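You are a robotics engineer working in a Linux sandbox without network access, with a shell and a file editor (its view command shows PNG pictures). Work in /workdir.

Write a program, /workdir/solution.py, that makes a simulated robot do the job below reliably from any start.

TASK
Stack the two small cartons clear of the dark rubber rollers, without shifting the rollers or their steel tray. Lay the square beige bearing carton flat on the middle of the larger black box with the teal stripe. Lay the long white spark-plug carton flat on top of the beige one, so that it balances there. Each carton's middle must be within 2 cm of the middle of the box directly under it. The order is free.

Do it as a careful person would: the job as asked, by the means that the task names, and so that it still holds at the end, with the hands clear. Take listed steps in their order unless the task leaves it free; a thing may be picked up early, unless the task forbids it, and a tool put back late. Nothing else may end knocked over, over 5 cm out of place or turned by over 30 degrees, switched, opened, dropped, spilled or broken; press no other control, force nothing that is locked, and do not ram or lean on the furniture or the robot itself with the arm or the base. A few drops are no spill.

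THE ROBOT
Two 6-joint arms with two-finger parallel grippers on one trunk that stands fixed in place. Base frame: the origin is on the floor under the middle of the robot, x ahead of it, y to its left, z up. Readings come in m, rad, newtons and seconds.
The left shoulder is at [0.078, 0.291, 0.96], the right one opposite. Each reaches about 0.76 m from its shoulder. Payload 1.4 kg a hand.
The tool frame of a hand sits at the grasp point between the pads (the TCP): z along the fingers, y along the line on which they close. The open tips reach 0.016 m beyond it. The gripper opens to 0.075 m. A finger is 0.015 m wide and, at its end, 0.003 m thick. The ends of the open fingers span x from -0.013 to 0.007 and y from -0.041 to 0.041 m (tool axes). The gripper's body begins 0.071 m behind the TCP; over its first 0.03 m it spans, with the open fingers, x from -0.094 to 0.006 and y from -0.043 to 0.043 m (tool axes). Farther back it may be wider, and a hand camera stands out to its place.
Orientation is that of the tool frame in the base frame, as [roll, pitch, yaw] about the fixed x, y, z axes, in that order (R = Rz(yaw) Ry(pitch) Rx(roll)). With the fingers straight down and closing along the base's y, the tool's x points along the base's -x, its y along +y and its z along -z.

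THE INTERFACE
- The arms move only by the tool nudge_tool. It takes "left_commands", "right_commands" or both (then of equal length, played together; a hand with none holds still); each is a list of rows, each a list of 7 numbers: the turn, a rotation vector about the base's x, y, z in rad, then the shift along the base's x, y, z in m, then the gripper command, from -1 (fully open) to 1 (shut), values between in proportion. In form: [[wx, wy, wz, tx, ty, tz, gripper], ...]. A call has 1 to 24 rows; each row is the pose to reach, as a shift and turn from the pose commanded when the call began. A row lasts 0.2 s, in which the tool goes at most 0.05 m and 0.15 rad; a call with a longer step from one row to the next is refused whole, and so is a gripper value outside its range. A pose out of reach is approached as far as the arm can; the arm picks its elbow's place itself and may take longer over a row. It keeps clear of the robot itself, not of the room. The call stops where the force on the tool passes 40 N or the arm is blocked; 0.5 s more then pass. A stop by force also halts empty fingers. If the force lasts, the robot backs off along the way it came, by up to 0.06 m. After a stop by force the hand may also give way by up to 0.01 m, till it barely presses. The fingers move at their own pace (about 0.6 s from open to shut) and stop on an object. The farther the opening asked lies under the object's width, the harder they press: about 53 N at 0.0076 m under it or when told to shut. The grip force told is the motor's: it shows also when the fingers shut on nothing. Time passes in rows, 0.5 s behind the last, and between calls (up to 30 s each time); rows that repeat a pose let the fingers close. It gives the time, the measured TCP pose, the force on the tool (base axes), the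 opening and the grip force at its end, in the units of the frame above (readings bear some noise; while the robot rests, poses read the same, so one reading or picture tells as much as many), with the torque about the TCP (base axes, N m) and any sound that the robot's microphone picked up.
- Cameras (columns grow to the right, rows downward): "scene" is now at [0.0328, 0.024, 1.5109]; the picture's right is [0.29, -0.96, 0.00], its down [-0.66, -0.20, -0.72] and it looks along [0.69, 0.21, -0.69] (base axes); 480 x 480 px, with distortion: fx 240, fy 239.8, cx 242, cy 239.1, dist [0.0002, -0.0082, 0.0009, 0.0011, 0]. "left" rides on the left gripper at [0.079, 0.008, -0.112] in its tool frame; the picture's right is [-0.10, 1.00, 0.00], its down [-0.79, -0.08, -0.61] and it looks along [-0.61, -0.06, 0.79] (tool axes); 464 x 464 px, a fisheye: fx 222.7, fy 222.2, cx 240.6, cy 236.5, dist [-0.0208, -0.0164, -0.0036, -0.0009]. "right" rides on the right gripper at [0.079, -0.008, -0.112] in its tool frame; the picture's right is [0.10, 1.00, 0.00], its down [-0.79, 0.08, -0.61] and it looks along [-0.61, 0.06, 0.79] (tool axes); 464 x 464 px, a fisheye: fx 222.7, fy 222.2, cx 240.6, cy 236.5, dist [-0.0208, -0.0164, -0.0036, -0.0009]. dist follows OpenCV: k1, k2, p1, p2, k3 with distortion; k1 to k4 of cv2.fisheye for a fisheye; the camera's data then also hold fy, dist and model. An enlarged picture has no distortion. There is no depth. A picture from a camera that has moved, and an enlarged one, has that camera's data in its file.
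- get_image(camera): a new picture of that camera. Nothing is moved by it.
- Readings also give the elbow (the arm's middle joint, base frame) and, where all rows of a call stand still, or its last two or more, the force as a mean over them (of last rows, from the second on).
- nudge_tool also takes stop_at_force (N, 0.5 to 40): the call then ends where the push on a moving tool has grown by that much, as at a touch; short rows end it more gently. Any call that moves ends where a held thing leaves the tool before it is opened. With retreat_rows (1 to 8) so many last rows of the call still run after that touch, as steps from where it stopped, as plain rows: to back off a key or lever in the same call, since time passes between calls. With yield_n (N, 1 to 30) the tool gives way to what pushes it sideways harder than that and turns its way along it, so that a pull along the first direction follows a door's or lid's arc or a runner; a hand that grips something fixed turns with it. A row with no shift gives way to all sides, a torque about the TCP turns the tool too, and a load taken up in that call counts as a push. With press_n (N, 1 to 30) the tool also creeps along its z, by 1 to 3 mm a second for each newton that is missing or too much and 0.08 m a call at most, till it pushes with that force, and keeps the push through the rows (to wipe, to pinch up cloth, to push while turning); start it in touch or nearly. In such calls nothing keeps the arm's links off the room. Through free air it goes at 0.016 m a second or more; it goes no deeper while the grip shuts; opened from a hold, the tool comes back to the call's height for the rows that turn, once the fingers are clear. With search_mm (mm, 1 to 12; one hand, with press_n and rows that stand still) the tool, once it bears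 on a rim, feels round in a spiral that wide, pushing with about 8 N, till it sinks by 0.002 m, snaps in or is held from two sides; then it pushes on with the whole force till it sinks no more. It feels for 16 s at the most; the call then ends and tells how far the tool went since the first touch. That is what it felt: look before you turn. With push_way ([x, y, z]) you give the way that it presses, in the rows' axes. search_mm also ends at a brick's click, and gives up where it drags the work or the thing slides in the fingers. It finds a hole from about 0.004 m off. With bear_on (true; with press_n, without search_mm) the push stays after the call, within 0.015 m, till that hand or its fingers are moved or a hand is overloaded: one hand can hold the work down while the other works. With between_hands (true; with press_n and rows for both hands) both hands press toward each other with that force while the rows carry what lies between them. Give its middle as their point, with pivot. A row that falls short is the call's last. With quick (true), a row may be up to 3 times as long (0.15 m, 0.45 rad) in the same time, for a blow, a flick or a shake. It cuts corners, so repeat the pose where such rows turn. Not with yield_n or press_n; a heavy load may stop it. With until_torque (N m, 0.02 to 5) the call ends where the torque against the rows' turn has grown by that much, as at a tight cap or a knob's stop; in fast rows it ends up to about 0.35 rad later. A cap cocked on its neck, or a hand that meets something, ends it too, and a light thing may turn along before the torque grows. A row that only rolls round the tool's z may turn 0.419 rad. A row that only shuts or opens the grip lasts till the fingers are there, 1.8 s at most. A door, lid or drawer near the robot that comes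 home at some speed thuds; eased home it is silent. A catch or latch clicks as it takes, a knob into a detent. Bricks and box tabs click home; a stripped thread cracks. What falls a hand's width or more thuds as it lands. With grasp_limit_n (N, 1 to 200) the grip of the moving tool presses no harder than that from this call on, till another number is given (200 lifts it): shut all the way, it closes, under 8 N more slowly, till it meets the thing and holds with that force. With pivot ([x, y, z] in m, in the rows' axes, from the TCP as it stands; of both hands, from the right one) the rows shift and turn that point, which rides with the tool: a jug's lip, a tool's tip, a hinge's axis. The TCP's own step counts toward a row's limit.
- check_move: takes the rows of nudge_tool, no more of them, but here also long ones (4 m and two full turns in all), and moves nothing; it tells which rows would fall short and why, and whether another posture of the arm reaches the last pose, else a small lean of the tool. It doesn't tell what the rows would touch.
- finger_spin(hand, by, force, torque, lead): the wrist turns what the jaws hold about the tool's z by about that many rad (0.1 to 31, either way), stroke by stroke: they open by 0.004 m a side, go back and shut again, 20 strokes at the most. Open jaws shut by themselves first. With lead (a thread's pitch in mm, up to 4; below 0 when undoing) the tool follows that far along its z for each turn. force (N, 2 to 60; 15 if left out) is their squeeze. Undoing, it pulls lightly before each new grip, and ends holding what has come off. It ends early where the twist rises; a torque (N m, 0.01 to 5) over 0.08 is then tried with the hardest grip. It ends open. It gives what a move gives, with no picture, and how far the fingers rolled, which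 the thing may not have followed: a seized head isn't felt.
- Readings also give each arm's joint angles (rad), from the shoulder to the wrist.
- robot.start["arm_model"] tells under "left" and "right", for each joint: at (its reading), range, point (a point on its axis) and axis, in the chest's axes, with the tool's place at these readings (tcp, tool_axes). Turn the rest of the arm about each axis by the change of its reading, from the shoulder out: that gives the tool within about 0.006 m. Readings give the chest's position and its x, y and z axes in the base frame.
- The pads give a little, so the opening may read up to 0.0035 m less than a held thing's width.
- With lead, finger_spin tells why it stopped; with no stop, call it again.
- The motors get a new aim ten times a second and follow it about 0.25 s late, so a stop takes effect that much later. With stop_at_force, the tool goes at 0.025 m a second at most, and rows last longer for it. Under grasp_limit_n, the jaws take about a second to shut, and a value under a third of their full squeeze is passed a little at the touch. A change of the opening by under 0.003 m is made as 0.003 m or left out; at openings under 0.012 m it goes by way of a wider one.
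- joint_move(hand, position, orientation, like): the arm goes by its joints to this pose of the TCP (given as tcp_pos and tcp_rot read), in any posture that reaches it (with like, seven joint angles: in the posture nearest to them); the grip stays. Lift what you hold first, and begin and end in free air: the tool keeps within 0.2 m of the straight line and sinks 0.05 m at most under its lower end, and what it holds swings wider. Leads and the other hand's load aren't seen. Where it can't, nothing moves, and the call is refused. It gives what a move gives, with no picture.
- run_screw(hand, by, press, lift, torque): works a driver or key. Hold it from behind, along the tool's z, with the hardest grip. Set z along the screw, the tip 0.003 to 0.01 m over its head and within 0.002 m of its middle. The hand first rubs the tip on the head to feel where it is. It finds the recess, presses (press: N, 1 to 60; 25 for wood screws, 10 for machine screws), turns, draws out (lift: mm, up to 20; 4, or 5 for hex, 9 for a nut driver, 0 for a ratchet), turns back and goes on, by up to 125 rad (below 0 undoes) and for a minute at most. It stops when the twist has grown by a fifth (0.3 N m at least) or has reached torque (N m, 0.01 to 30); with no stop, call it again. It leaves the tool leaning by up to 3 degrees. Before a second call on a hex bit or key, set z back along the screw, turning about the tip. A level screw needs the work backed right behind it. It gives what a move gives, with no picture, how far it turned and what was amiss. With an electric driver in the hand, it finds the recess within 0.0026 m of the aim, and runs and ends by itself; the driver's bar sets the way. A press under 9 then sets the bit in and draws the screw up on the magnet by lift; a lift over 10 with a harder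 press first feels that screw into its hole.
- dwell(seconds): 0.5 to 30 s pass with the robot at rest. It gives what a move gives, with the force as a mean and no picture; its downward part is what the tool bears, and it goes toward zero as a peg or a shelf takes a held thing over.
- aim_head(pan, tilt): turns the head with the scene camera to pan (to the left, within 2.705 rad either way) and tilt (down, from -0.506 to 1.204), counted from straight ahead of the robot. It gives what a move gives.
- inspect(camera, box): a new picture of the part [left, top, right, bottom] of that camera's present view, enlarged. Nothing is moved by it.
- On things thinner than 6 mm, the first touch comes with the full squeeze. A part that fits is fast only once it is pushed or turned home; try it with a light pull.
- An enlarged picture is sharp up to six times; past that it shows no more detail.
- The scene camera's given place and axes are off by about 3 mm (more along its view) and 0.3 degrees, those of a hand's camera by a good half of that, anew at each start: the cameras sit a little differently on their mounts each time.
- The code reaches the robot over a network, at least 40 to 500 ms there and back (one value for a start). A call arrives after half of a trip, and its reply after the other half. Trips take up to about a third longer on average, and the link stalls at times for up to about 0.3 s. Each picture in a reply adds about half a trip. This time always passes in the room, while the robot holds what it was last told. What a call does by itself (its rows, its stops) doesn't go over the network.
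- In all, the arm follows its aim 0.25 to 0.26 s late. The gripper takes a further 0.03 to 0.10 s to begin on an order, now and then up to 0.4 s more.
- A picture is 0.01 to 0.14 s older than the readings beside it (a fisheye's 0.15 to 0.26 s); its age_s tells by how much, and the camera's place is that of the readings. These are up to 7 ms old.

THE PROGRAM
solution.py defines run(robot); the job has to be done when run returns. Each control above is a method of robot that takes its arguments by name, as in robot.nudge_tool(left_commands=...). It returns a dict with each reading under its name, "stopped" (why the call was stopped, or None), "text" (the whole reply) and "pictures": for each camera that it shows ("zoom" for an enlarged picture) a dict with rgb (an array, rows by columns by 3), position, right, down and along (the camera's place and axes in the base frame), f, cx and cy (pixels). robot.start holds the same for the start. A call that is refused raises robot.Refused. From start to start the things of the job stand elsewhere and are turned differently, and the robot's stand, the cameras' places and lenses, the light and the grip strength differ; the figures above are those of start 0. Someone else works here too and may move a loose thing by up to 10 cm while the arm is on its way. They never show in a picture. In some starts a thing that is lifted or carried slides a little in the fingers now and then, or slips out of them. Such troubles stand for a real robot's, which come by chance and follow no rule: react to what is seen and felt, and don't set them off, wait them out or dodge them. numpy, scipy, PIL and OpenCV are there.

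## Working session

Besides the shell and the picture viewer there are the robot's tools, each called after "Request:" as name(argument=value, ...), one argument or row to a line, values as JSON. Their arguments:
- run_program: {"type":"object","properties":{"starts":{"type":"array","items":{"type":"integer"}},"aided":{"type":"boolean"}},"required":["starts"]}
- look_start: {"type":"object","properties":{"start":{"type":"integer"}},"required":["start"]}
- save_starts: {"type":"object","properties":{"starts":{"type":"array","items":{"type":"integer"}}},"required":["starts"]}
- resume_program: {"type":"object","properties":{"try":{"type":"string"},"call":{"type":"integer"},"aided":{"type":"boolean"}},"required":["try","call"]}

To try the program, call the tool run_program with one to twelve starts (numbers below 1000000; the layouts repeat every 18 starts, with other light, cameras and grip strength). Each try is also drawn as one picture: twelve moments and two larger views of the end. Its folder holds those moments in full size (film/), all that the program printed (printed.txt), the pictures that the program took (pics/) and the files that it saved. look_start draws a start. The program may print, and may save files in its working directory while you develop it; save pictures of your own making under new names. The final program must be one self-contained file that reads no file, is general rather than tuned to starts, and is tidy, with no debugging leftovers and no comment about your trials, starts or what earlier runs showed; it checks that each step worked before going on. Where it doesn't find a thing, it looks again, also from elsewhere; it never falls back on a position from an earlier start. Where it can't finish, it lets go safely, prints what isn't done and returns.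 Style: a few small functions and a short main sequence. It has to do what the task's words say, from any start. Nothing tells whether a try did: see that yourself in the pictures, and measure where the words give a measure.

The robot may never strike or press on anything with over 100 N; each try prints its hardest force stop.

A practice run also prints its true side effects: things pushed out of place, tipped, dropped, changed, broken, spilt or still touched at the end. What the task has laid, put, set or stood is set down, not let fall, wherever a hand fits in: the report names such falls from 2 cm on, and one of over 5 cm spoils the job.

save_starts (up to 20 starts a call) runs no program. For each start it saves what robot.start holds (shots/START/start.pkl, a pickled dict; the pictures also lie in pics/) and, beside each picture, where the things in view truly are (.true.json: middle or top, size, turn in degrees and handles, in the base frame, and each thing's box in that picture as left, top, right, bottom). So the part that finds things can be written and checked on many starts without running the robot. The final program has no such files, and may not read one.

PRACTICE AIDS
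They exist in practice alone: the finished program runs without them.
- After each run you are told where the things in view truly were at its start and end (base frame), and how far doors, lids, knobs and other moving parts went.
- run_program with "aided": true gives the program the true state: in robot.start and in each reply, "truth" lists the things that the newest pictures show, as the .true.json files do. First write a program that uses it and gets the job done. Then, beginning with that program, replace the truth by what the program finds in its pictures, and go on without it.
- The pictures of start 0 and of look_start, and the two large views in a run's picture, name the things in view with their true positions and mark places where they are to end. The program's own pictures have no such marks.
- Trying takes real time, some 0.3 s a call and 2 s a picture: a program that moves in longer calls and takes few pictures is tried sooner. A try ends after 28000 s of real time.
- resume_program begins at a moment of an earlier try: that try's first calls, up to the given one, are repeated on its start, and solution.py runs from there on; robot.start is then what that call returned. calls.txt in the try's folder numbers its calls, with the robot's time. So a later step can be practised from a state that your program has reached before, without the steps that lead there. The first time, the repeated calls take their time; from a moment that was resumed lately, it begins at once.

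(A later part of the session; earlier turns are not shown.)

```bash
cd /workdir/dev; cat p3_plan.py p4_act.py; cat debug.py build.sh summ.py tr.sh
```

```text
# ---------------------------------------------------------------- planning

SHOULDER = {"left": (0.06, 0.3, 0.96), "right": (0.06, -0.3, 0.96)}
UPPER_ARM, FOREARM = 0.264, 0.252
WRIST = (-0.044, 0, -0.166)  # in the tool frame
WIDEST = 0.075
OPENING = {"beige": WIDEST, "white": 0.056}
TIP_ROOM = {"beige": 0.005, "white": 0.008}  # from the fingertips down to the held carton's underside
# Balls (x, y, z, radius) in the tool frame that fill a finger (y from its pad) and the rest of the hand.
FINGER = np.array([(x, r, z, r) for z, r, back in (
    (0.014, 0.002, -0.008), (0.005, 0.003, -0.012), (-0.005, 0.004, -0.018), (-0.015, 0.005, -0.025),
    (-0.027, 0.007, -0.035), (-0.04, 0.009, -0.05), (-0.06, 0.012, -0.08)) for x in (0.007 - r, back)])
HAND = np.array([(x, y, -0.085, 0.024) for x in (-0.015, -0.072) for y in (-0.025, 0.025)] + [
    (0.05, 0, -0.125, 0.012), (-0.044, 0, -0.13, 0.035), (-0.044, 0, -0.18, 0.045), (-0.11, 0, -0.17, 0.035)])
CAMERA = {"left": (0.088, 0.008, -0.124, 0.016), "right": (0.088, -0.008, -0.124, 0.016)}

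# grasp and landing are poses of the tool; held is the carton's pose in the tool frame.
Plan = namedtuple("Plan", "arm name spot grasp held landing")


def tool(place, heading, tilt):
    """Tool pose with level pads, its fingers leaning from straight down by tilt toward the heading."""
    return pose(place, (0, 0, heading)) @ pose(turn=(0, np.pi - tilt, 0))


def raised(tools, height):
    """Tool pose(s) on the way up from a grasp: higher and a little nearer to the robot."""
    back = unit(np.cross((0, 0, 1), tools[..., :3, 1]))
    return pose(height * (0.35 * back + (0, 0, 1))) @ tools


def posture(arm, tools):
    """For each tool pose: the reach left over, the wrist's sideways bend and roll, and points along the forearm."""
    tools, up = tools @ inv(arm.error), np.array([0, 0, 1])
    centre = apply(tools, np.array([WRIST]))[:, 0] - SHOULDER[arm.side]
    out = unit(centre * (1, 1, 0))
    across = np.cross(up, out)
    bend = (tools[:, :3, 2] * across).sum(1)
    link = unit(tools[:, :3, 2] - bend[:, None] * across)
    roll = np.arccos((np.cross(across, link) * tools[:, :3, 0]).sum(1).clip(-1, 1))
    wrist = centre - 0.074 * link - 0.02 * out
    span = norm(wrist, axis=1)
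    fold = np.arccos(((UPPER_ARM ** 2 + span ** 2 - FOREARM ** 2) / (2 * UPPER_ARM * span)).clip(-1, 1))
    rise = (np.arcsin(wrist[:, 2] / span) + fold)[:, None]
    elbow = UPPER_ARM * (np.cos(rise) * out + np.sin(rise) * up)
    forearm = np.linspace(elbow, wrist, 6, axis=1) + (0.02 * out + SHOULDER[arm.side])[:, None]
    return UPPER_ARM + FOREARM - span, abs(np.arcsin(bend)), roll, forearm


def room(arm, tools, width, boxes):
    """For each tool pose, the gap that the fingers keep from the boxes, and that of the rest of the arm."""
    finger = FINGER + (0, width / 2, 0, 0)
    fingers, hand = np.vstack([finger, finger * (1, -1, 1, 1)]), np.vstack([HAND, CAMERA[arm.side]])
    gaps = [(distance(apply(tools, balls[:, :3]), boxes) - balls[:, 3]).min(1) for balls in (fingers, hand)]
    return gaps[0], np.minimum(gaps[1], distance(posture(arm, tools)[3], boxes).min(1) - 0.04)


def strain(arm, tools, width, boxes, care):
    """How awkward it is to come down to each tool pose; infinite where the margins (times care) are not kept."""
    spare, bend, roll, _ = posture(arm, tools)
    cost = ramp(spare, 0.03, 0.005) + 0.6 * bend ** 2 + 0.3 * roll ** 2
    cost[(spare < 0.003 + 0.004 * care) | (bend > 1.2) | (roll > 1.85)] = np.inf
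    for height in (0, 0.03, 0.07):
        left = np.isfinite(cost)
        if left.any():
            fingers, rest = room(arm, raised(tools[left], height), width, boxes)
            tight = (fingers < 0.002 * care - 0.001) | (rest < 0.004 + 0.006 * care)
            cost[left] += np.where(tight, np.inf, ramp(fingers, 0.004, 0) + 2 * ramp(rest, 0.03, 0.005) ** 2)
    return cost


def grasps(arm, world, name, care):
    """Ways to take a carton by two sides, best first, as (cost, tool pose, the carton's pose in the shut hand)."""
    ways = []
    sides = range(0, 360, 90 if name == "beige" else 180)
    for side, skew, tilt, back in product(sides, (0, -6, 6, -11, 11), range(0, 76, 3), (0, 0.007)):
        sin, cos = np.sin(tilt * DEG), np.cos(tilt * DEG)
        height = TIP_ROOM[name] + 0.016 * cos + 0.007 * sin - SIZE[name][2] / 2
        ways.append((side, skew, tilt, -0.007 * sin - back, height, (skew / 10) ** 2 + 50 * back))
    side, skew, tilt, along, height, cost = np.array(ways).T
    square = pose(turn=np.outer(side * DEG, (0, 0, 1))) @ pose(
        np.c_[along, 0 * along, height], np.outer(np.pi - tilt * DEG, (0, 1, 0)))
    tools = world[name] @ pose(turn=np.outer(skew * DEG, (0, 0, 1))) @ square
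    cost = cost + strain(arm, tools, OPENING[name], solids(world, [name]), care) + ((tilt - 35) / 50) ** 2
    return [(cost[i], tools[i], inv(square[i])) for i in np.argsort(cost) if np.isfinite(cost[i])]


def landings(name, held, spot, turns=range(0, 360, 10), leans=(0, -5, 5, -10, 10)):
    """Tool poses that set a held carton on a spot, flat or one edge first, with the cost of that lean."""
    turn, tip = np.array(list(product(turns, leans))).T * DEG
    across = np.round(held[1, :3])
    cartons = pose(spot, np.outer(turn, (0, 0, 1))) @ pose(turn=np.outer(tip, across))
    cartons[:, 2, 3] += spot[2] - apply(cartons, skin(name))[..., 2].min(1)
    return cartons @ inv(held), 1.2 * (tip / (10 * DEG)) ** 2


def best_landing(arm, world, name, held, spot, care, near=None):
    """The best way to set a held carton on a spot, as (cost, tool pose); near: a pose to keep to if it can."""
    tools, cost = landings(name, held, spot)
    if near is not None:
        cost = cost + 10 * norm(tools[:, :3, 1] - near[:3, 1], axis=1)
    cost = cost + strain(arm, tools, OPENING[name], solids(world, [name]), care)
    return cost.min(), tools[cost.argmin()]


def best_transfer(arms, world, name, spot, care=1):
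    """The best Plan to bring a carton to a spot in one go; None if there is none."""
    best, limit = None, np.inf
    for arm in arms:
        tried = []
        for cost, grasp, held in grasps(arm, world, name, care):
            if cost < limit and not any(np.allclose(held, other) for other in tried):
                tried.append(held)
                more, landing = best_landing(arm, world, name, held, spot, care)
                if cost + more < limit:
                    best, limit = Plan(arm, name, spot, grasp, held, landing), cost + more
    return best


def top_of(world, name):
    return world[name][:3, 3] + (0, 0, SIZE[name][2] / 2)


def free_spots(world, name):
    """Places on the table with room for a carton, those that suit both arms first."""
    radius = norm(SIZE[name][:2]) / 2
    ranges = (np.arange(radius + 0.01 - half, half - radius, 0.02) for half in SIZE["table"][:2] / 2)
    spots = top_of(world, "table") + np.array(list(product(*ranges, [0])))
    gaps = distance(spots + (0, 0, 0.01), solids(world, [name, "table"])) - radius
    farthest = np.max([norm((spots - shoulder)[:, :2], axis=1) for shoulder in SHOULDER.values()], 0)
    return [spots[i] for i in np.argsort(farthest - 2 * gaps.clip(0, 0.04)) if gaps[i] > 0.015]


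def set_aside(arms, world, name, goal):
    """A Plan that brings a carton to a place on the table from which it can go on to its goal; or None."""
    for spot in free_spots(world, name)[:40]:
        plan = best_transfer(arms, world, name, spot)
        if plan:
            after = levelled(plan.landing @ plan.held, spot + (0, 0, SIZE[name][2] / 2))
            if best_transfer(arms, {**world, name: after}, name, goal):
                return plan
    return None


def next_step(arms, world):
    """What to move next, as (Plan or None, the box that it is laid on)."""
    name = "white" if rests_on(world, "beige", 0.012) else "beige"
    goal = top_of(world, BASE[name])
    if name == "beige":
        in_the_way = world["white"][2, 3] > TABLE_TOP + 0.03 and any(
            norm((world["white"] - world[other])[:2, 3]) < reach for other, reach in (("beige", 0.05), ("black", 0.09)))
        if in_the_way or not any(grasps(arm, world, name, 1) for arm in arms):
            return set_aside(arms, world, "white", goal + (0, 0, SIZE["beige"][2])), "table"
    plan = best_transfer(arms, world, name, goal)
    return (plan, BASE[name]) if plan else (set_aside(arms, world, name, goal), "table")


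# ---------------------------------------------------------------- acting

PARK = {"left": tool((0.20, 0.27, 1.0), 0, 0), "right": tool((0.22, -0.33, 1.0), 0, 0)}
READY = {"left": tool((0.33, 0.13, 1.0), -0.25, 0.5), "right": tool((0.33, -0.17, 1.0), 0.25, 0.5)}
SAFE_HEIGHT = TABLE_TOP + 0.16
CARRY_GAP = 0.015
GRIP_FORCE, TOUCH_FORCE = 12, 4
WIDE, NARROW = (0.010, 0.06), (0.005, 0.025)  # how far a hand may be off (shift, turn): at first, and once measured
SIGHTED = {"all": 0.3, "black": 0.42, "beige": 0.42, "white": 0.42, "held": 0.4}  # least matches in a hand's view
ATTEMPTS = 10


class Trouble(Exception):
    """A step has not worked."""


class Arm:
    """One arm. Its true tool pose is the read one times an error, which the hand camera keeps measuring."""

    def __init__(self, robot, side):
        self.robot, self.side, self.reply = robot, side, robot.start
        self.error, self.grip, self.load = np.eye(4), -1.0, {}

    def reading(self):
        turn = Rotation.from_euler("xyz", self.reply[f"{self.side}_tcp_rot"]).as_rotvec()
        return pose(self.reply[f"{self.side}_tcp_pos"], turn)

    def place(self):
        return self.reading() @ self.error

    def width(self):
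        return self.reply[f"{self.side}_width"]

    def holds(self, name):
        return self.grip > 0.9 and -0.005 < self.width() - SIZE[name][1] < 0.004

    def play(self, steps, **options):
        """Run rows of turns and shifts; gives why they were stopped, if they were."""
        rows = [[*map(float, step), self.grip] for step in steps]
        self.reply = self.robot.nudge_tool(**{f"{self.side}_commands": rows}, **options)
        return self.reply["stopped"]

    def move(self, goal, pace=0.012, tries=1, within=0.0012):
        """Go straight to a pose; further tries make up for what the soft joints lag behind."""
        for _ in range(tries):
            shift, turn = difference(self.reading(), goal @ inv(self.error))
            if norm(shift) < within and norm(turn) < 12 * within:
                return
            count = min(int(max(norm(shift) / pace, norm(turn) / 0.09)) + 1, 23)
            if self.play(np.outer([*np.linspace(0, 1, count + 1)[1:], 1], np.r_[turn, shift])):
                raise Trouble(f"the {self.side} arm was stopped: {self.reply['stopped']}")

    def sink(self, depth):
        """Go down slowly, by that much at most, until the load bears on something."""
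        return self.play(np.outer(np.linspace(0, depth, 13)[1:], (0, 0, 0, 0, 0, -1)), stop_at_force=TOUCH_FORCE)

    def open(self, width):
        self.grip, self.load = 1 - 2 * width / WIDEST, {}
        self.play(np.zeros((2, 6)))

    def shut(self):
        self.grip = 1.0
        self.play(np.zeros((4, 6)), grasp_limit_n=GRIP_FORCE)

    def look(self):
        """The hand camera's view, in the tool's frame."""
        return View(self.robot.get_image(camera=self.side)["pictures"][self.side], inv(self.reading()))

    def locate(self, view, world, names, spread):
        """Correct the hand's error by where it sees the named things; tells whether they were there."""
        seen = {name: inv(self.place()) @ place for name, place in world.items()}
        fingers = [(pose((-0.04, y * (self.width() / 2 + 0.0125), -0.03)), (0.095, 0.025, 0.09)) for y in (-1, 1)]
        move, match = fit(view, seen, np.eye(4), np.repeat(spread, 3), fingers + boxes_of(self.load), names)
        there = match > SIGHTED[names[0] if len(names) == 1 else "all"]
        if there:
            self.error = self.error @ inv(move)
        return there

    def park(self):
        """Take the hand out of the head's view. What it still holds is first lowered on to whatever is below."""
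        if any(map(self.holds, self.load)):
            self.sink(0.12)
        if self.grip > 0.9:
            self.open(OPENING["beige" if self.width() > 0.04 else "white"])
        if self.place()[0, 3] > READY[self.side][0, 3]:
            self.move(raised(self.place(), max(SAFE_HEIGHT - self.place()[2, 3], 0.0)), 0.025)
            self.move(READY[self.side], 0.035)
        if norm(difference(self.reading(), PARK[self.side])[0]) > 0.03:
            self.move(PARK[self.side] @ self.error, 0.035)


def head_survey(robot, pan, tilt):
    """What the head camera finds on the table."""
    robot.aim_head(pan=pan, tilt=tilt)
    view = View(robot.get_image(camera="scene")["pictures"]["scene"])
    press, match = find(view, "press", (0.8, 0), (0.3, 0.42))
    if match < FOUND["press"]:
        return {}
    view = View(robot.inspect(camera="scene", box=pixel_box(view, work_middle(press), 0.34))["pictures"]["zoom"])
    press = find(view, "press", press[:2, 3], (0.06, 0.06))[0]
    world = {"press": press, "table": pose(press[:3, 3] + TABLE)}
    read_table(view, world)
    return world


def survey(robot, arms):
    """Where everything is, as seen by the head and, for what that does not show, by the hands."""
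    world = {}
    for pan, tilt in ((0, 0.88), (0.2, 0.8), (-0.2, 0.95)):
        if len(world) < len(SIZE):
            world = max(world, head_survey(robot, pan, tilt), key=len)
    for arm, aside in zip(arms, (0.08, -0.08)):
        if 0 < len(world) < len(SIZE):
            arm.move(READY[arm.side], 0.035)
            arm.move(tool(work_middle(world["press"]) + (-0.1, aside, 0.2), 0, 25 * DEG), 0.035)
            view = arm.look()
            if arm.locate(view, world, list(world), WIDE):
                read_table(View(view.camera, arm.place() @ inv(arm.reading())), world)
            arm.park()
    if len(world) < len(SIZE):
        raise Trouble("not found: " + ", ".join(name for name in SIZE if name not in world))
    return world


def pick(plan, world):
    """Take a carton, steering by the hand camera."""
    arm, name = plan.arm, plan.name
    arm.grip = 1 - 2 * OPENING[name] / WIDEST
    arm.move(READY[arm.side], 0.035)
    arm.move(raised(plan.grasp, max(SAFE_HEIGHT - plan.grasp[2, 3], 0.1)), 0.03)
    view = arm.look()
    if not (arm.locate(view, world, list(world), WIDE) and arm.locate(view, world, [name], NARROW)):
        raise Trouble(f"the {name} carton is not where it was")
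    plan = best_transfer([arm], world, name, plan.spot, care=0.5)
    if plan is None:
        raise Trouble(f"the {arm.side} arm has no room for the {name} carton")
    for height in (0.055, 0.025, 0, 0, 0):
        arm.move(raised(plan.grasp, height), tries=3)
        if not arm.locate(arm.look(), world, [name], NARROW):
            raise Trouble(f"the {name} carton is not where it was")
        if (abs((inv(plan.grasp) @ arm.place())[:3, 3]) < (0.003, 0.0015, 0.003)).all():
            break
    arm.shut()
    if not arm.holds(name):
        raise Trouble(f"the fingers missed the {name} carton")
    arm.load = {name: plan.held}


def check_hold(arm, view, name):
    """Make sure that the carton is still in the hand, and measure how it has slid there."""
    if not arm.holds(name):
        raise Trouble(f"the {name} carton is no longer in the hand")
    move, match = fit(view, arm.load, np.eye(4), (0.006, 0.0015, 0.006, 0.03, 0.2, 0.03))
    if match > SIGHTED["held"]:
        arm.load[name] = move @ arm.load[name]


def watch(arm, world, name, base=None):
    """Take a look on the way: at the carton in the hand, at the table and, if one is named, at the base."""
    view = arm.look()
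    check_hold(arm, view, name)
    arm.locate(view, world, list(world), NARROW)
    if base in BASE.values() and not arm.locate(view, world, [base], NARROW):
        raise Trouble(f"the {base} box is not where it was")


def least_lift(arm, world, name, path):
    """How far a path has to be raised for the hand and its load to pass clear of everything."""
    boxes, options = solids(world), []
    for height in np.arange(0.016, 0.12, 0.005):
        tools = raised(path, height)
        load = apply(tools @ arm.load[name], skin(name))
        gap = min(np.min(room(arm, tools, arm.width(), boxes)), distance(load, boxes).min())
        options.append((min(gap, CARRY_GAP), -height))
    return -max(options)[1]


def carry(arm, world, name, landing):
    """Bring the carton over its landing in short stages, each as low as is safe."""
    stages, height = between(arm.place(), landing, 0.055), 0
    for here, there in zip(stages, stages[1:]):
        before, height = height, least_lift(arm, world, name, between(here, there, 0.01))
        if height > before:
            arm.move(raised(here, height), tries=3, within=0.003)
        watch(arm, world, name)
        arm.move(raised(there, height), tries=2, within=0.004)


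def lay(arm, world, name, base, spot):
    """Set the held carton down on a spot of a box or of the table, and take the hand away."""
    def landing_for(care, near=None):
        cost, landing = best_landing(arm, world, name, arm.load[name], spot, care, near)
        if np.isinf(cost):
            raise Trouble(f"the {arm.side} arm has no room to lay the {name} carton")
        return landing

    landing = landing_for(0.5)
    carry(arm, world, name, landing)
    for height in (0.016, 0.006):
        watch(arm, world, name, base)
        landing = landing_for(0, landing)
        arm.move(pose((0, 0, height)) @ landing, tries=2)
    arm.sink(0.02)
    arm.open(OPENING[name])
    arm.move(raised(arm.place(), 0.05))


def spare_spot(arm, world, name, base):
    """Where the held carton can be put down on the table, well away from a base that may have moved."""
    for spot in free_spots(world, name):
        clear = base == "table" or norm(spot - world[base][:3, 3]) > 0.22
        if clear and np.isfinite(best_landing(arm, world, name, arm.load[name], spot, 0.8)[0]):
            return spot
    raise Trouble(f"there is no place to put the {name} carton down")


def transfer(arms, world):
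    """Move the carton whose turn it is. If it cannot be laid as planned, it is put on the table."""
    plan, base = next_step(arms, world)
    if plan is None:
        raise Trouble("no hand can get at the next carton")
    pick(plan, world)
    del world[plan.name]
    try:
        lay(plan.arm, world, plan.name, base, plan.spot)
    except Trouble:
        if plan.arm.holds(plan.name):
            lay(plan.arm, world, plan.name, "table", spare_spot(plan.arm, world, plan.name, base))
        raise


def run(robot):
    arms, undone = [Arm(robot, "left"), Arm(robot, "right")], CARTONS
    for attempt in range(ATTEMPTS + 1):
        try:
            for arm in arms:
                arm.park()
            world = survey(robot, arms)
            undone = [name for name in CARTONS if not rests_on(world, name, 0.015)]
            if not undone or attempt == ATTEMPTS:
                break
            transfer(arms, world)
        except (Trouble, robot.Refused) as trouble:
            print(f"Looking again: {trouble}.")
    for name in undone:
        print(f"Not done: the {name} carton does not lie on the middle of the {BASE[name]} box.")
    if not undone:
        print("Both cartons are stacked on the black box.")


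# ======================================================= DEBUG WRAPPER (not in the final program)
import pickle as _pk, sys as _sys, traceback as _tb
np.set_printoptions(precision=1, suppress=True, linewidth=200)
_LOG, _VIEWS, _OUT = [], [], []
def _p(*a): _OUT.append(' '.join(str(x) for x in a))
_fit, _run, _settle = fit, run, settle
def fit(view, things, frame, spread, boxes=(), names=None):
    move, match = _fit(view, things, frame, spread, boxes, names)
    every, things = dict(things), {n: things[n] for n in names or things}
    if not any(v is view.camera for v in _VIEWS): _VIEWS.append(view.camera)
    idx = [i for i, v in enumerate(_VIEWS) if v is view.camera][0]
    who = _sys._getframe(1).f_code.co_name
    if who == 'best_fit': who = _sys._getframe(2).f_code.co_name
    if who == 'stack_in': who = 'find'
    _LOG.append(dict(kind='fit', who=who, view=idx, eye=view.eye, axes=view.axes, things=dict(things), frame=frame, spread=spread, boxes=list(boxes), move=move, match=match, every=every))
    if who != 'find':
        _p(f'    v{idx} {who} {"+".join(things) if len(things)==1 else "all"} {match:.2f} d', move[:3, 3] * 1000, Rotation.from_matrix(move[:3, :3]).as_rotvec() / DEG)
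    return move, match
_find = find
def find(view, name, *a, **k):
    place, match = _find(view, name, *a, **k)
    _LOG.append(dict(kind='find', view=len(_VIEWS) - 1, eye=view.eye, axes=view.axes, things={name: place}, move=np.eye(4), match=match, who='found'))
    _p(f'    v{len(_VIEWS)-1} find {name} {match:.2f}', place[:3, 3] * 1000, Rotation.from_matrix(place[:3, :3]).as_euler('ZYX', degrees=True))
    return place, match
_stack = stack_in
def stack_in(view, black, loose):
    n = len(_LOG); r = _stack(view, black, loose)
    _p('    stack', bool(r), *[f"{k} {max([e['match'] for e in _LOG[n:] if k in e['things']], default=0):.2f}" for k in CARTONS], f'loose {loose:.2f}')
    return r
_survey = survey
def survey(*a):
    w = _survey(*a)
    _LOG.append(dict(kind='world', world=dict(w)))
    _p('WORLD', *[f'{n} {w[n][:3, 3] * 1000} {lean(w[n])/DEG:.0f}' for n in w if n != 'table'])
    return w
_next = next_step
def next_step(arms, world):
    s = _next(arms, world)
    _p('STEP', s[0] and (s[0].arm.side, s[0].name, s[0].spot * 1000), s[1], *[f'{a.side} err {a.error[:3,3]*1000} {Rotation.from_matrix(a.error[:3, :3]).as_rotvec() / DEG}' for a in arms])
    return s
_move = Arm.move
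def _mv(self, goal, *a, **k):
    n = self.robot.n
    try: _move(self, goal, *a, **k)
    finally:
        s, t = difference(goal, self.place())
        _p(f'  {self.reply["clock"]:.0f}s #{self.robot.n} {self.side[0]} {_sys._getframe(1).f_code.co_name} to', goal[:3, 3] * 1000, f'hd {np.degrees(np.arctan2(-goal[0,1],goal[1,1])):.0f} tl {np.degrees(np.arccos(-goal[2,2])):.0f} x{self.robot.n-n} off', s * 1000, f'{norm(t)/DEG:.1f} w {self.width()*1000:.1f} F', np.array(self.reply[self.side + '_force']))
Arm.move = _mv
class _Spy:
    def __init__(self, robot): self.robot, self.start, self.Refused, self.n = robot, robot.start, robot.Refused, 0
    def __getattr__(self, name):
        def call(**k):
            r = getattr(self.robot, name)(**k); self.n += 1
            _LOG.append(dict(kind='call', name=name, args=k, n=self.n, reply={a: b for a, b in r.items() if a != 'pictures'}))
            if r.get('stopped'): _p('  STOPPED', r['stopped'])
            if 'stop_at_force' in k:
                h = [x for x in k if 'commands' in x][0].split('_')[0]; _p('  sink', (np.array(r[h + '_tcp_pos']) - self.last[h + '_tcp_pos']) * 1000, 'F', np.array(self.last[h + '_force']), np.array(r[h + '_force']))
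            if 'clock' in r: self.last = r
            for line in r['text'].split('\n'):
                if 'sound' in line or 'heard' in line: _p('  ', line)
            if 'grasp_limit_n' in k:
                h = [x for x in k if 'commands' in x][0].split('_')[0]; _p('  shut', r[h + '_width'], r[h + '_grasp_force'])
            if r.get('truth') and name == 'get_image' and k['camera'] != 'scene':
                _p('      truth', *[f'{t["name"][:5]} {np.array(t["centre"])*1000} {t["yaw"]:.0f}/{t["tilt"]}' for t in r['truth'] if t['name'][:5] in ('beari', 'spark', 'brake')])
            return r
        return call
import builtins as _b
def print(*a): _p('PRINT', *a); _b.print(*a)
def run(robot):
    try: _run(_Spy(robot))
    except Exception: _p(_tb.format_exc()); raise
    finally:
        open('trace.txt', 'w').write('\n'.join(_OUT) + '\n')
        _pk.dump((_LOG, _VIEWS), open('log.pkl', 'wb'))
#!/bin/bash
cd /workdir/dev
cat p1_see.py p2_find.py p3_plan.py p4_act.py > core.py
if [ "$1" = debug ]; then cat core.py debug.py > ../solution.py; else cp core.py ../solution.py; fi
python3 -c "exec(open('/workdir/solution.py').read())"
"""summ.py runprefix : one line per run from log.pkl"""
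import pickle,glob,sys,numpy as np,re
for d in sorted(glob.glob(f'/workdir/runs/{sys.argv[1]}_*')):
    LOG,V=pickle.load(open(d+'/log.pkl','rb')); T=open(d+'/trace.txt').read()
    first,last={},{}
    for e in LOG:
        if e['kind']=='call':
            for t in e['reply'].get('truth') or []:
                k=t['name'][:5]
                if k=='handl':
                    ks=[q for q in first if q.startswith('handl') and abs(first[q][1]-t['centre'][1])<.015]; k=ks[0] if ks else f'handl{len(first)}'
                first.setdefault(k,np.array(t['centre'])); last[k]=np.array(t['centre'])
    mv={k:round(1000*np.linalg.norm(last[k]-first[k])) for k in first if k[:5] in('handl','steel','brake')}
    steps=re.findall(r"STEP \('(.)\w+', '(..)\w+'.*?\) (..)",T)
    print(d.split('_')[-1],' '.join(f'{a}:{b}>{c}' for a,b,c in steps),'| moved',{k:v for k,v in mv.items() if v>1},'| slips',T.count('STOPPED stopped in row') and len(re.findall(r'STOPPED.*left the tool',T)))
#!/bin/bash
# tr.sh rundir from to : condensed trace
grep -v ' find \| settle \| park to' $1/trace.txt | sed -n "${2:-1},${3:-999}p" | sed 's/  */ /g; s/\[ /[/g; s/\. / /g; s/\.\]/]/g; s/stopped in row//; s/the commanded pose is now the measured one//' | cut -c1-200
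```

```bash
cd /workdir/dev; python3 summ.py 009; ./tr.sh ../runs/009_start4; ls ../runs/009_start4
```

```text
start10 l:be>bl l:wh>be | moved {} | slips 0
start12 l:be>bl l:wh>be | moved {} | slips 0
start13 l:be>bl l:wh>be | moved {} | slips 0
start4 l:be>bl l:wh>be | moved {} | slips 0
start47 r:be>bl r:wh>be | moved {} | slips 0
start5 l:be>bl l:wh>be | moved {} | slips 0
start60 r:be>bl r:wh>be | moved {} | slips 0
start7 l:be>bl l:wh>be | moved {} | slips 0
start8 l:be>bl l:wh>be | moved {} | slips 0
start9 r:be>bl l:wh>be | moved {} | slips 0
 stack False beige 0.00 white 0.34 loose 0.86
WORLD press [810.1 95 930 ] 0 black [581.1 172.3 820 ] 0 tray [571 -34.6 812.5] 0 beige [644.5 -18.4 840.6] 21 white [536.7 -37 850 ] 0
STEP ('left', 'beige', array([581.1, 172.3, 840 ])) black left err [0 0 0] [0 0 0] right err [0 0 0] [0 0 0]
 13s #6 l pick to [330 130 1000] hd -14 tl 29 x1 off [-5.6 3.4 -2.5] 0.9 w 75.1 F [-2.5 2.3 -1.3]
 16s #7 l pick to [597.6 -9.4 960 ] hd -10 tl 48 x1 off [0.5 -4.9 7.2] 1.1 w 75.1 F [-6.7 3.7 -1.3]
 truth beari [643 -22 842] 0/20 brake [583 169 820] 71/0 spark [537 -40 850] 0/0
 v2 locate all 0.55 d [-3.3 -0.2 6.5] [0.5 1.3 4.5]
 v2 locate beige 0.67 d [0.9 -0.3 -0.8] [0.1 -0.5 0.2]
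 21s #11 l pick to [615.8 -12.6 907.2] hd -10 tl 48 x3 off [-0.2 0.8 -5.1] 0.7 w 75.1 F [-0.2 0.1 -0.9]
 truth beari [643 -22 842] 0/20 brake [583 169 820] 71/0 spark [537 -40 850] 0/0
 v3 locate beige 0.67 d [-1.7 -1.6 -0.3] [-0.3 0.2 -0.5]
 24s #14 l pick to [626.1 -14.4 877.2] hd -10 tl 48 x2 off [0.4 -0.7 -0.3] 0.1 w 75.1 F [-6.8 4.1 -0.5]
 truth beari [643 -22 842] 0/20 brake [583 169 820] 71/0 spark [537 -40 850] 0/0
 v4 locate beige 0.72 d [0.1 0.8 0.8] [2.8 -0.8 1.2]
 29s #18 l pick to [634.8 -16 852.2] hd -10 tl 48 x3 off [0 0.8 -4.7] 0.3 w 75.1 F [-2.3 0.7 -0.8]
 truth beari [643 -22 842] 0/20 brake [583 169 820] 71/0 spark [537 -40 850] 0/0
 v5 locate beige 0.59 d [-0.8 -1.5 -0 ] [-1.8 -1.1 -0.8]
 33s #22 l pick to [634.8 -16 852.2] hd -10 tl 48 x3 off [-0.8 -0.1 -3 ] 0.2 w 75.1 F [6.7 -3.1 -0.3]
 truth beari [643 -22 842] 0/20 brake [583 169 820] 71/0 spark [537 -40 850] 0/0
 v6 locate beige 0.60 d [-1.2 -2 0.8] [-0.4 -0.3 0.4]
 36s #26 l pick to [634.8 -16 852.2] hd -10 tl 48 x3 off [0.3 -0.4 6.3] 0.5 w 75.1 F [-4.3 2.7 0.1]
 truth beari [643 -22 842] 0/20 brake [583 169 820] 71/0 spark [537 -40 850] 0/0
 v7 locate beige 0.75 d [-0.4 -0.3 0.4] [-0 -4.1 0.6]
 shut 0.0544 13.8
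 44s #31 l carry to [631.3 -16.5 875.9] hd -9 tl 45 x3 off [-2.2 -0.9 1.6] 0.5 w 54.4 F [-1.2 1.8 -2.1]
 truth beari [642 -27 856] -12/20 brake [583 169 820] 71/0 spark [537 -40 850] 0/0
 v8 check_hold beige 0.66 d [7.5 -2 5.9] [-0.2 -2.3 -0.3]
 v8 locate all 0.46 d [2.6 0 -3 ] [-0.1 6.5 -1.2]
 48s #34 l carry to [614.2 31.5 876.1] hd -10 tl 50 x2 off [-0.4 0.3 0.2] 0.1 w 54.4 F [0.8 -0.5 -1.9]
 50s #36 l carry to [609.1 32.4 891.1] hd -10 tl 50 x2 off [0.5 -0.1 2.9] 0.2 w 54.4 F [8.8 -3.9 -0.9]
 truth beari [617 23 873] -12/21 brake [583 169 820] 71/0 spark [537 -40 850] 0/0
 v9 check_hold beige 0.66 d [0.1 -0 1.3] [1 0.5 -0.1]
 v9 locate all 0.45 d [-0.3 1.4 1.3] [0 0.1 0.1]
 53s #38 l carry to [592 80.4 891.4] hd -10 tl 55 x1 off [-1.1 -2.3 1.7] 0.3 w 54.4 F [5.8 -3 -2.1]
 truth beari [600 69 873] -11/17 brake [583 169 820] 71/0 spark [537 -40 850] 0/0
 v10 check_hold beige 0.66 d [0.4 0.3 0.3] [0.5 2.4 0.6]
 v10 locate all 0.47 d [0.5 0 2.7] [-0.6 -0.2 -0.4]
 56s #40 l carry to [574.9 128.4 891.6] hd -10 tl 59 x1 off [0.5 0.2 0.8] 0.4 w 54.4 F [4.3 -3.4 -0.9]
 truth beari [588 119 873] -11/12 brake [583 169 820] 71/0 spark [537 -40 850] 0/0
 v11 check_hold beige 0.62 d [-0.4 -0.2 -0.2] [-0.2 -0.5 0.1]
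 v11 locate all 0.48 d [0.7 1.9 0.5] [0.8 0.2 0.2]
 60s #42 l carry to [557.8 176.4 891.8] hd -10 tl 64 x1 off [-0.2 0.5 0.5] 0.4 w 54.4 F [3.6 -1.8 -2.1]
 truth beari [573 169 875] -11/7 brake [583 169 820] 71/0 spark [537 -40 850] 0/0
 v12 check_hold beige 0.63 d [-0.3 0.1 -1.5] [0.5 -1.7 0.5]
 v12 locate all 0.42 d [0.6 0.4 2.1] [0.2 0.3 -0.1]
 v12 locate black 0.62 d [0.2 -0.3 -0.1] [-0.2 -0.1 0.1]
 63s #45 l lay to [565.7 176.9 882.3] hd -8 tl 67 x2 off [-0.7 0.8 -1.1] 0.2 w 54.4 F [-0.7 0.7 1 ]
 truth beari [583 172 864] -9/4 brake [583 169 820] 71/0 spark [537 -40 850] 0/0
 v13 check_hold beige 0.74 d [0.2 -0.1 0 ] [0.2 -1.4 0.4]
 v13 locate all 0.37 d [1.4 -2.4 -0.4] [-0.3 0.2 0.4]
 v13 locate black 0.52 d [0.1 0.7 -0.2] [0.7 -0.5 -0.3]
 66s #48 l lay to [565.7 176.9 872.5] hd -8 tl 66 x2 off [-0.7 1.2 -1.3] 0.3 w 54.4 F [-4.2 1.2 0.7]
 STOPPED  7 (left hand): the force on the tool changed by as much as was asked; the commanded pose now lies on the row's line, as far along as the tool got
 sink [4.4 -1.1 -1.2] F [-4.2 1.2 0.7] [-0.4 1.2 0.3]
 72s #51 l lay to [551.3 179.1 918.6] hd -8 tl 67 x1 off [4.8 0.1 -0.6] 0.4 w 75.1 F [4.3 0.1 -1.5]
 stack False beige 0.00 white 0.23 loose 0.87
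WORLD press [809.7 95 930 ] 0 black [581.1 172.4 820 ] 0 tray [570.2 -37 812.5] 0 beige [584.6 174.7 850 ] 0 white [536.7 -37.1 850 ] 0
STEP ('left', 'white', array([584.6, 174.7, 860 ])) beige left err [1 3.2 -10.4] [-1.3 -1.1 -4.7] right err [0 0 0] [0 0 0]
 86s #58 l pick to [330 130 1000] hd -14 tl 29 x1 off [-4.2 1.4 -2.1] 1.0 w 57.1 F [-3.5 3.9 -2.8]
 89s #59 l pick to [497 -36.9 960.6] hd -0 tl 42 x1 off [1.7 0.6 4.6] 1.1 w 57.1 F [-5.3 6.9 -2.2]
 truth beari [587 171 850] -9/0 brake [583 169 820] 71/0 spark [537 -40 850] 0/0
 v16 locate all 0.55 d [-3 -0 -6] [-0.8 0.5 0.4]
 v16 locate white 0.79 d [-2.5 1.1 -1.2] [0.5 1.7 -0.4]
 94s #63 l pick to [512.5 -37 915.3] hd -0 tl 45 x3 off [1.2 0.4 -1 ] 0.3 w 57.1 F [1.6 -1.7 1.3]
 truth beari [587 171 850] -9/0 brake [583 169 820] 71/0 spark [537 -40 850] 0/0
 v17 locate white 0.69 d [0.2 1.5 1.3] [-0.4 0.4 -0.3]
 98s #67 l pick to [523 -37 885.3] hd -0 tl 45 x3 off [0.9 -0.4 -3.1] 0.2 w 57.1 F [1.6 -1.7 1.6]
 truth beari [587 171 850] -9/0 brake [583 169 820] 71/0 spark [537 -40 850] 0/0
 v18 locate white 0.60 d [1 -1 0.3] [-0.2 -0.5 0.1]
 102s #71 l pick to [531.8 -37 860.3] hd -0 tl 45 x3 off [0.5 -0.3 -5 ] 0.2 w 57.1 F [1.1 -0.9 1.2]
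 truth beari [587 171 850] -9/0 brake [583 169 820] 71/0 spark [537 -40 850] 0/0
 v19 locate white 0.58 d [0.7 -0.6 -1.1] [-0.2 -1.4 -0.1]
 106s #75 l pick to [531.8 -37 860.3] hd -0 tl 45 x3 off [-1 0.1 -0.9] 0.4 w 57.1 F [-0.4 1.6 -0.7]
 truth beari [587 171 850] -9/0 brake [583 169 820] 71/0 spark [537 -40 850] 0/0
 v20 locate white 0.57 d [0.6 -2.4 -1 ] [-0 -0 -0.1]
 110s #79 l pick to [531.8 -37 860.3] hd -0 tl 45 x3 off [-0.5 0.1 0.9] 0.2 w 57.1 F [3.5 -4.1 0.2]
 truth beari [587 171 850] -9/0 brake [583 169 820] 71/0 spark [537 -40 850] 0/0
 v21 locate white 0.60 d [0.4 0.2 -0.3] [-0.1 0 0.1]
 shut 0.0275 12.4
 117s #83 l carry to [526.3 -37.2 877.4] hd 0 tl 45 x2 off [-1.5 0.2 0.2] 0.3 w 27.5 F [3.5 -3.6 -1.2]
 truth beari [587 171 850] -9/0 brake [583 169 820] 71/0 spark [529 -42 866] 0/1
 v22 check_hold white 0.60 d [0.5 -1 1.5] [-1.2 -0.1 0.7]
 v22 locate all 0.52 d [-1.5 0 1.7] [0.3 -0.5 0.6]
 121s #86 l carry to [538.2 16.2 883.1] hd -2 tl 45 x2 off [-1.2 0.1 -0.2] 0.4 w 27.5 F [-0.4 -0.6 -1.3]
 truth beari [587 171 850] -9/0 brake [583 169 820] 71/0 spark [542 9 872] -4/2
 v23 check_hold white 0.55 d [-0.4 -0 0.6] [0.3 0 -0.1]
 v23 locate all 0.52 d [-0.5 2.4 1.3] [-0.1 0.3 -0.2]
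 124s #88 l carry to [550.2 69.6 888.8] hd -5 tl 45 x1 off [1.9 -0.8 0.6] 0.5 w 27.5 F [5.4 -3.4 -0.8]
 truth beari [587 171 850] -9/0 brake [583 169 820] 71/0 spark [558 64 879] -5/1
 v24 check_hold white 0.63 d [0.1 -0.1 -0.1] [0.2 -0.3 0.1]
 v24 locate all 0.49 d [0.6 0.2 1.4] [0.2 -0.2 0.1]
 127s #90 l carry to [562.2 123.1 894.6] hd -7 tl 45 x1 off [-1 -0.1 0.1] 0.3 w 27.5 F [6.3 -2.7 -1.1]
 128s #91 l carry to [560.5 123.3 899.6] hd -7 tl 45 x1 off [-0.1 -0.4 -2.6] 0.6 w 27.5 F [2.6 -0.7 -1.8]
 truth beari [587 171 850] -9/0 brake [583 169 820] 71/0 spark [567 117 886] -9/1
 v25 check_hold white 0.65 d [0.7 -0.7 2.1] [0.4 2.8 0.8]
 v25 locate all 0.48 d [-0.5 -0.4 1.2] [0 0.1 -0.2]
 131s #93 l carry to [572.5 176.8 905.3] hd -10 tl 45 x1 off [1.3 0.3 1.5] 0.4 w 27.5 F [3.9 -0.2 -1.6]
 truth beari [587 171 850] -9/0 brake [583 169 820] 71/0 spark [581 171 896] -11/1
 v26 check_hold white 0.65 d [-0.8 0.2 -1.8] [-0.5 -2.8 -0.5]
 v26 locate all 0.47 d [0.3 0.3 0.6] [0.2 0.1 -0.1]
 v26 locate beige 0.56 d [-0.4 -0.1 0.5] [0.2 -0.1 0.3]
 135s #96 l lay to [578.3 177.5 901.8] hd -10 tl 45 x2 off [-0.7 0.8 -0.7] 0.3 w 27.5 F [-2.1 -0.3 1.1]
 truth beari [587 171 850] -9/0 brake [583 169 820] 71/0 spark [586 172 890] -11/0
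 v27 check_hold white 0.64 d [-0.3 0.2 0.5] [-0.3 -0.1 -0.3]
 v27 locate all 0.47 d [0.8 0.1 0 ] [-0.4 0 -0.3]
 v27 locate beige 0.56 d [-0.3 0.3 0.7] [0.4 -0.1 -0.1]
 138s #99 l lay to [577.8 177.4 892 ] hd -10 tl 45 x2 off [-1 0.2 -3.1] 0.2 w 27.5 F [-2 0.1 0.8]
 STOPPED  2 (left hand): the force on the tool changed by as much as was asked; the commanded pose now lies on the row's line, as far along as the tool got
 sink [-1.3 0.4 -1.6] F [-2 0.1 0.8] [-0.8 -0.4 0.5]
 142s #102 l lay to [558.5 181 937.8] hd -10 tl 44 x1 off [3.5 -0.1 -7.9] 0.1 w 56.5 F [1.1 -1.2 -2 ]
 stack True beige 0.44 white 0.65 loose 0.66
WORLD press [810 94.9 930 ] 0 black [581.2 172.4 820 ] 0 tray [570.1 -36.6 812.5] 0 white [581.9 175.8 874 ] 0 beige [582.8 174.4 850 ] 0
PRINT Both cartons are stacked on the black box.
calls.txt
film
film.png
log.pkl
pics
printed.txt
solution.py
trace.txt
```

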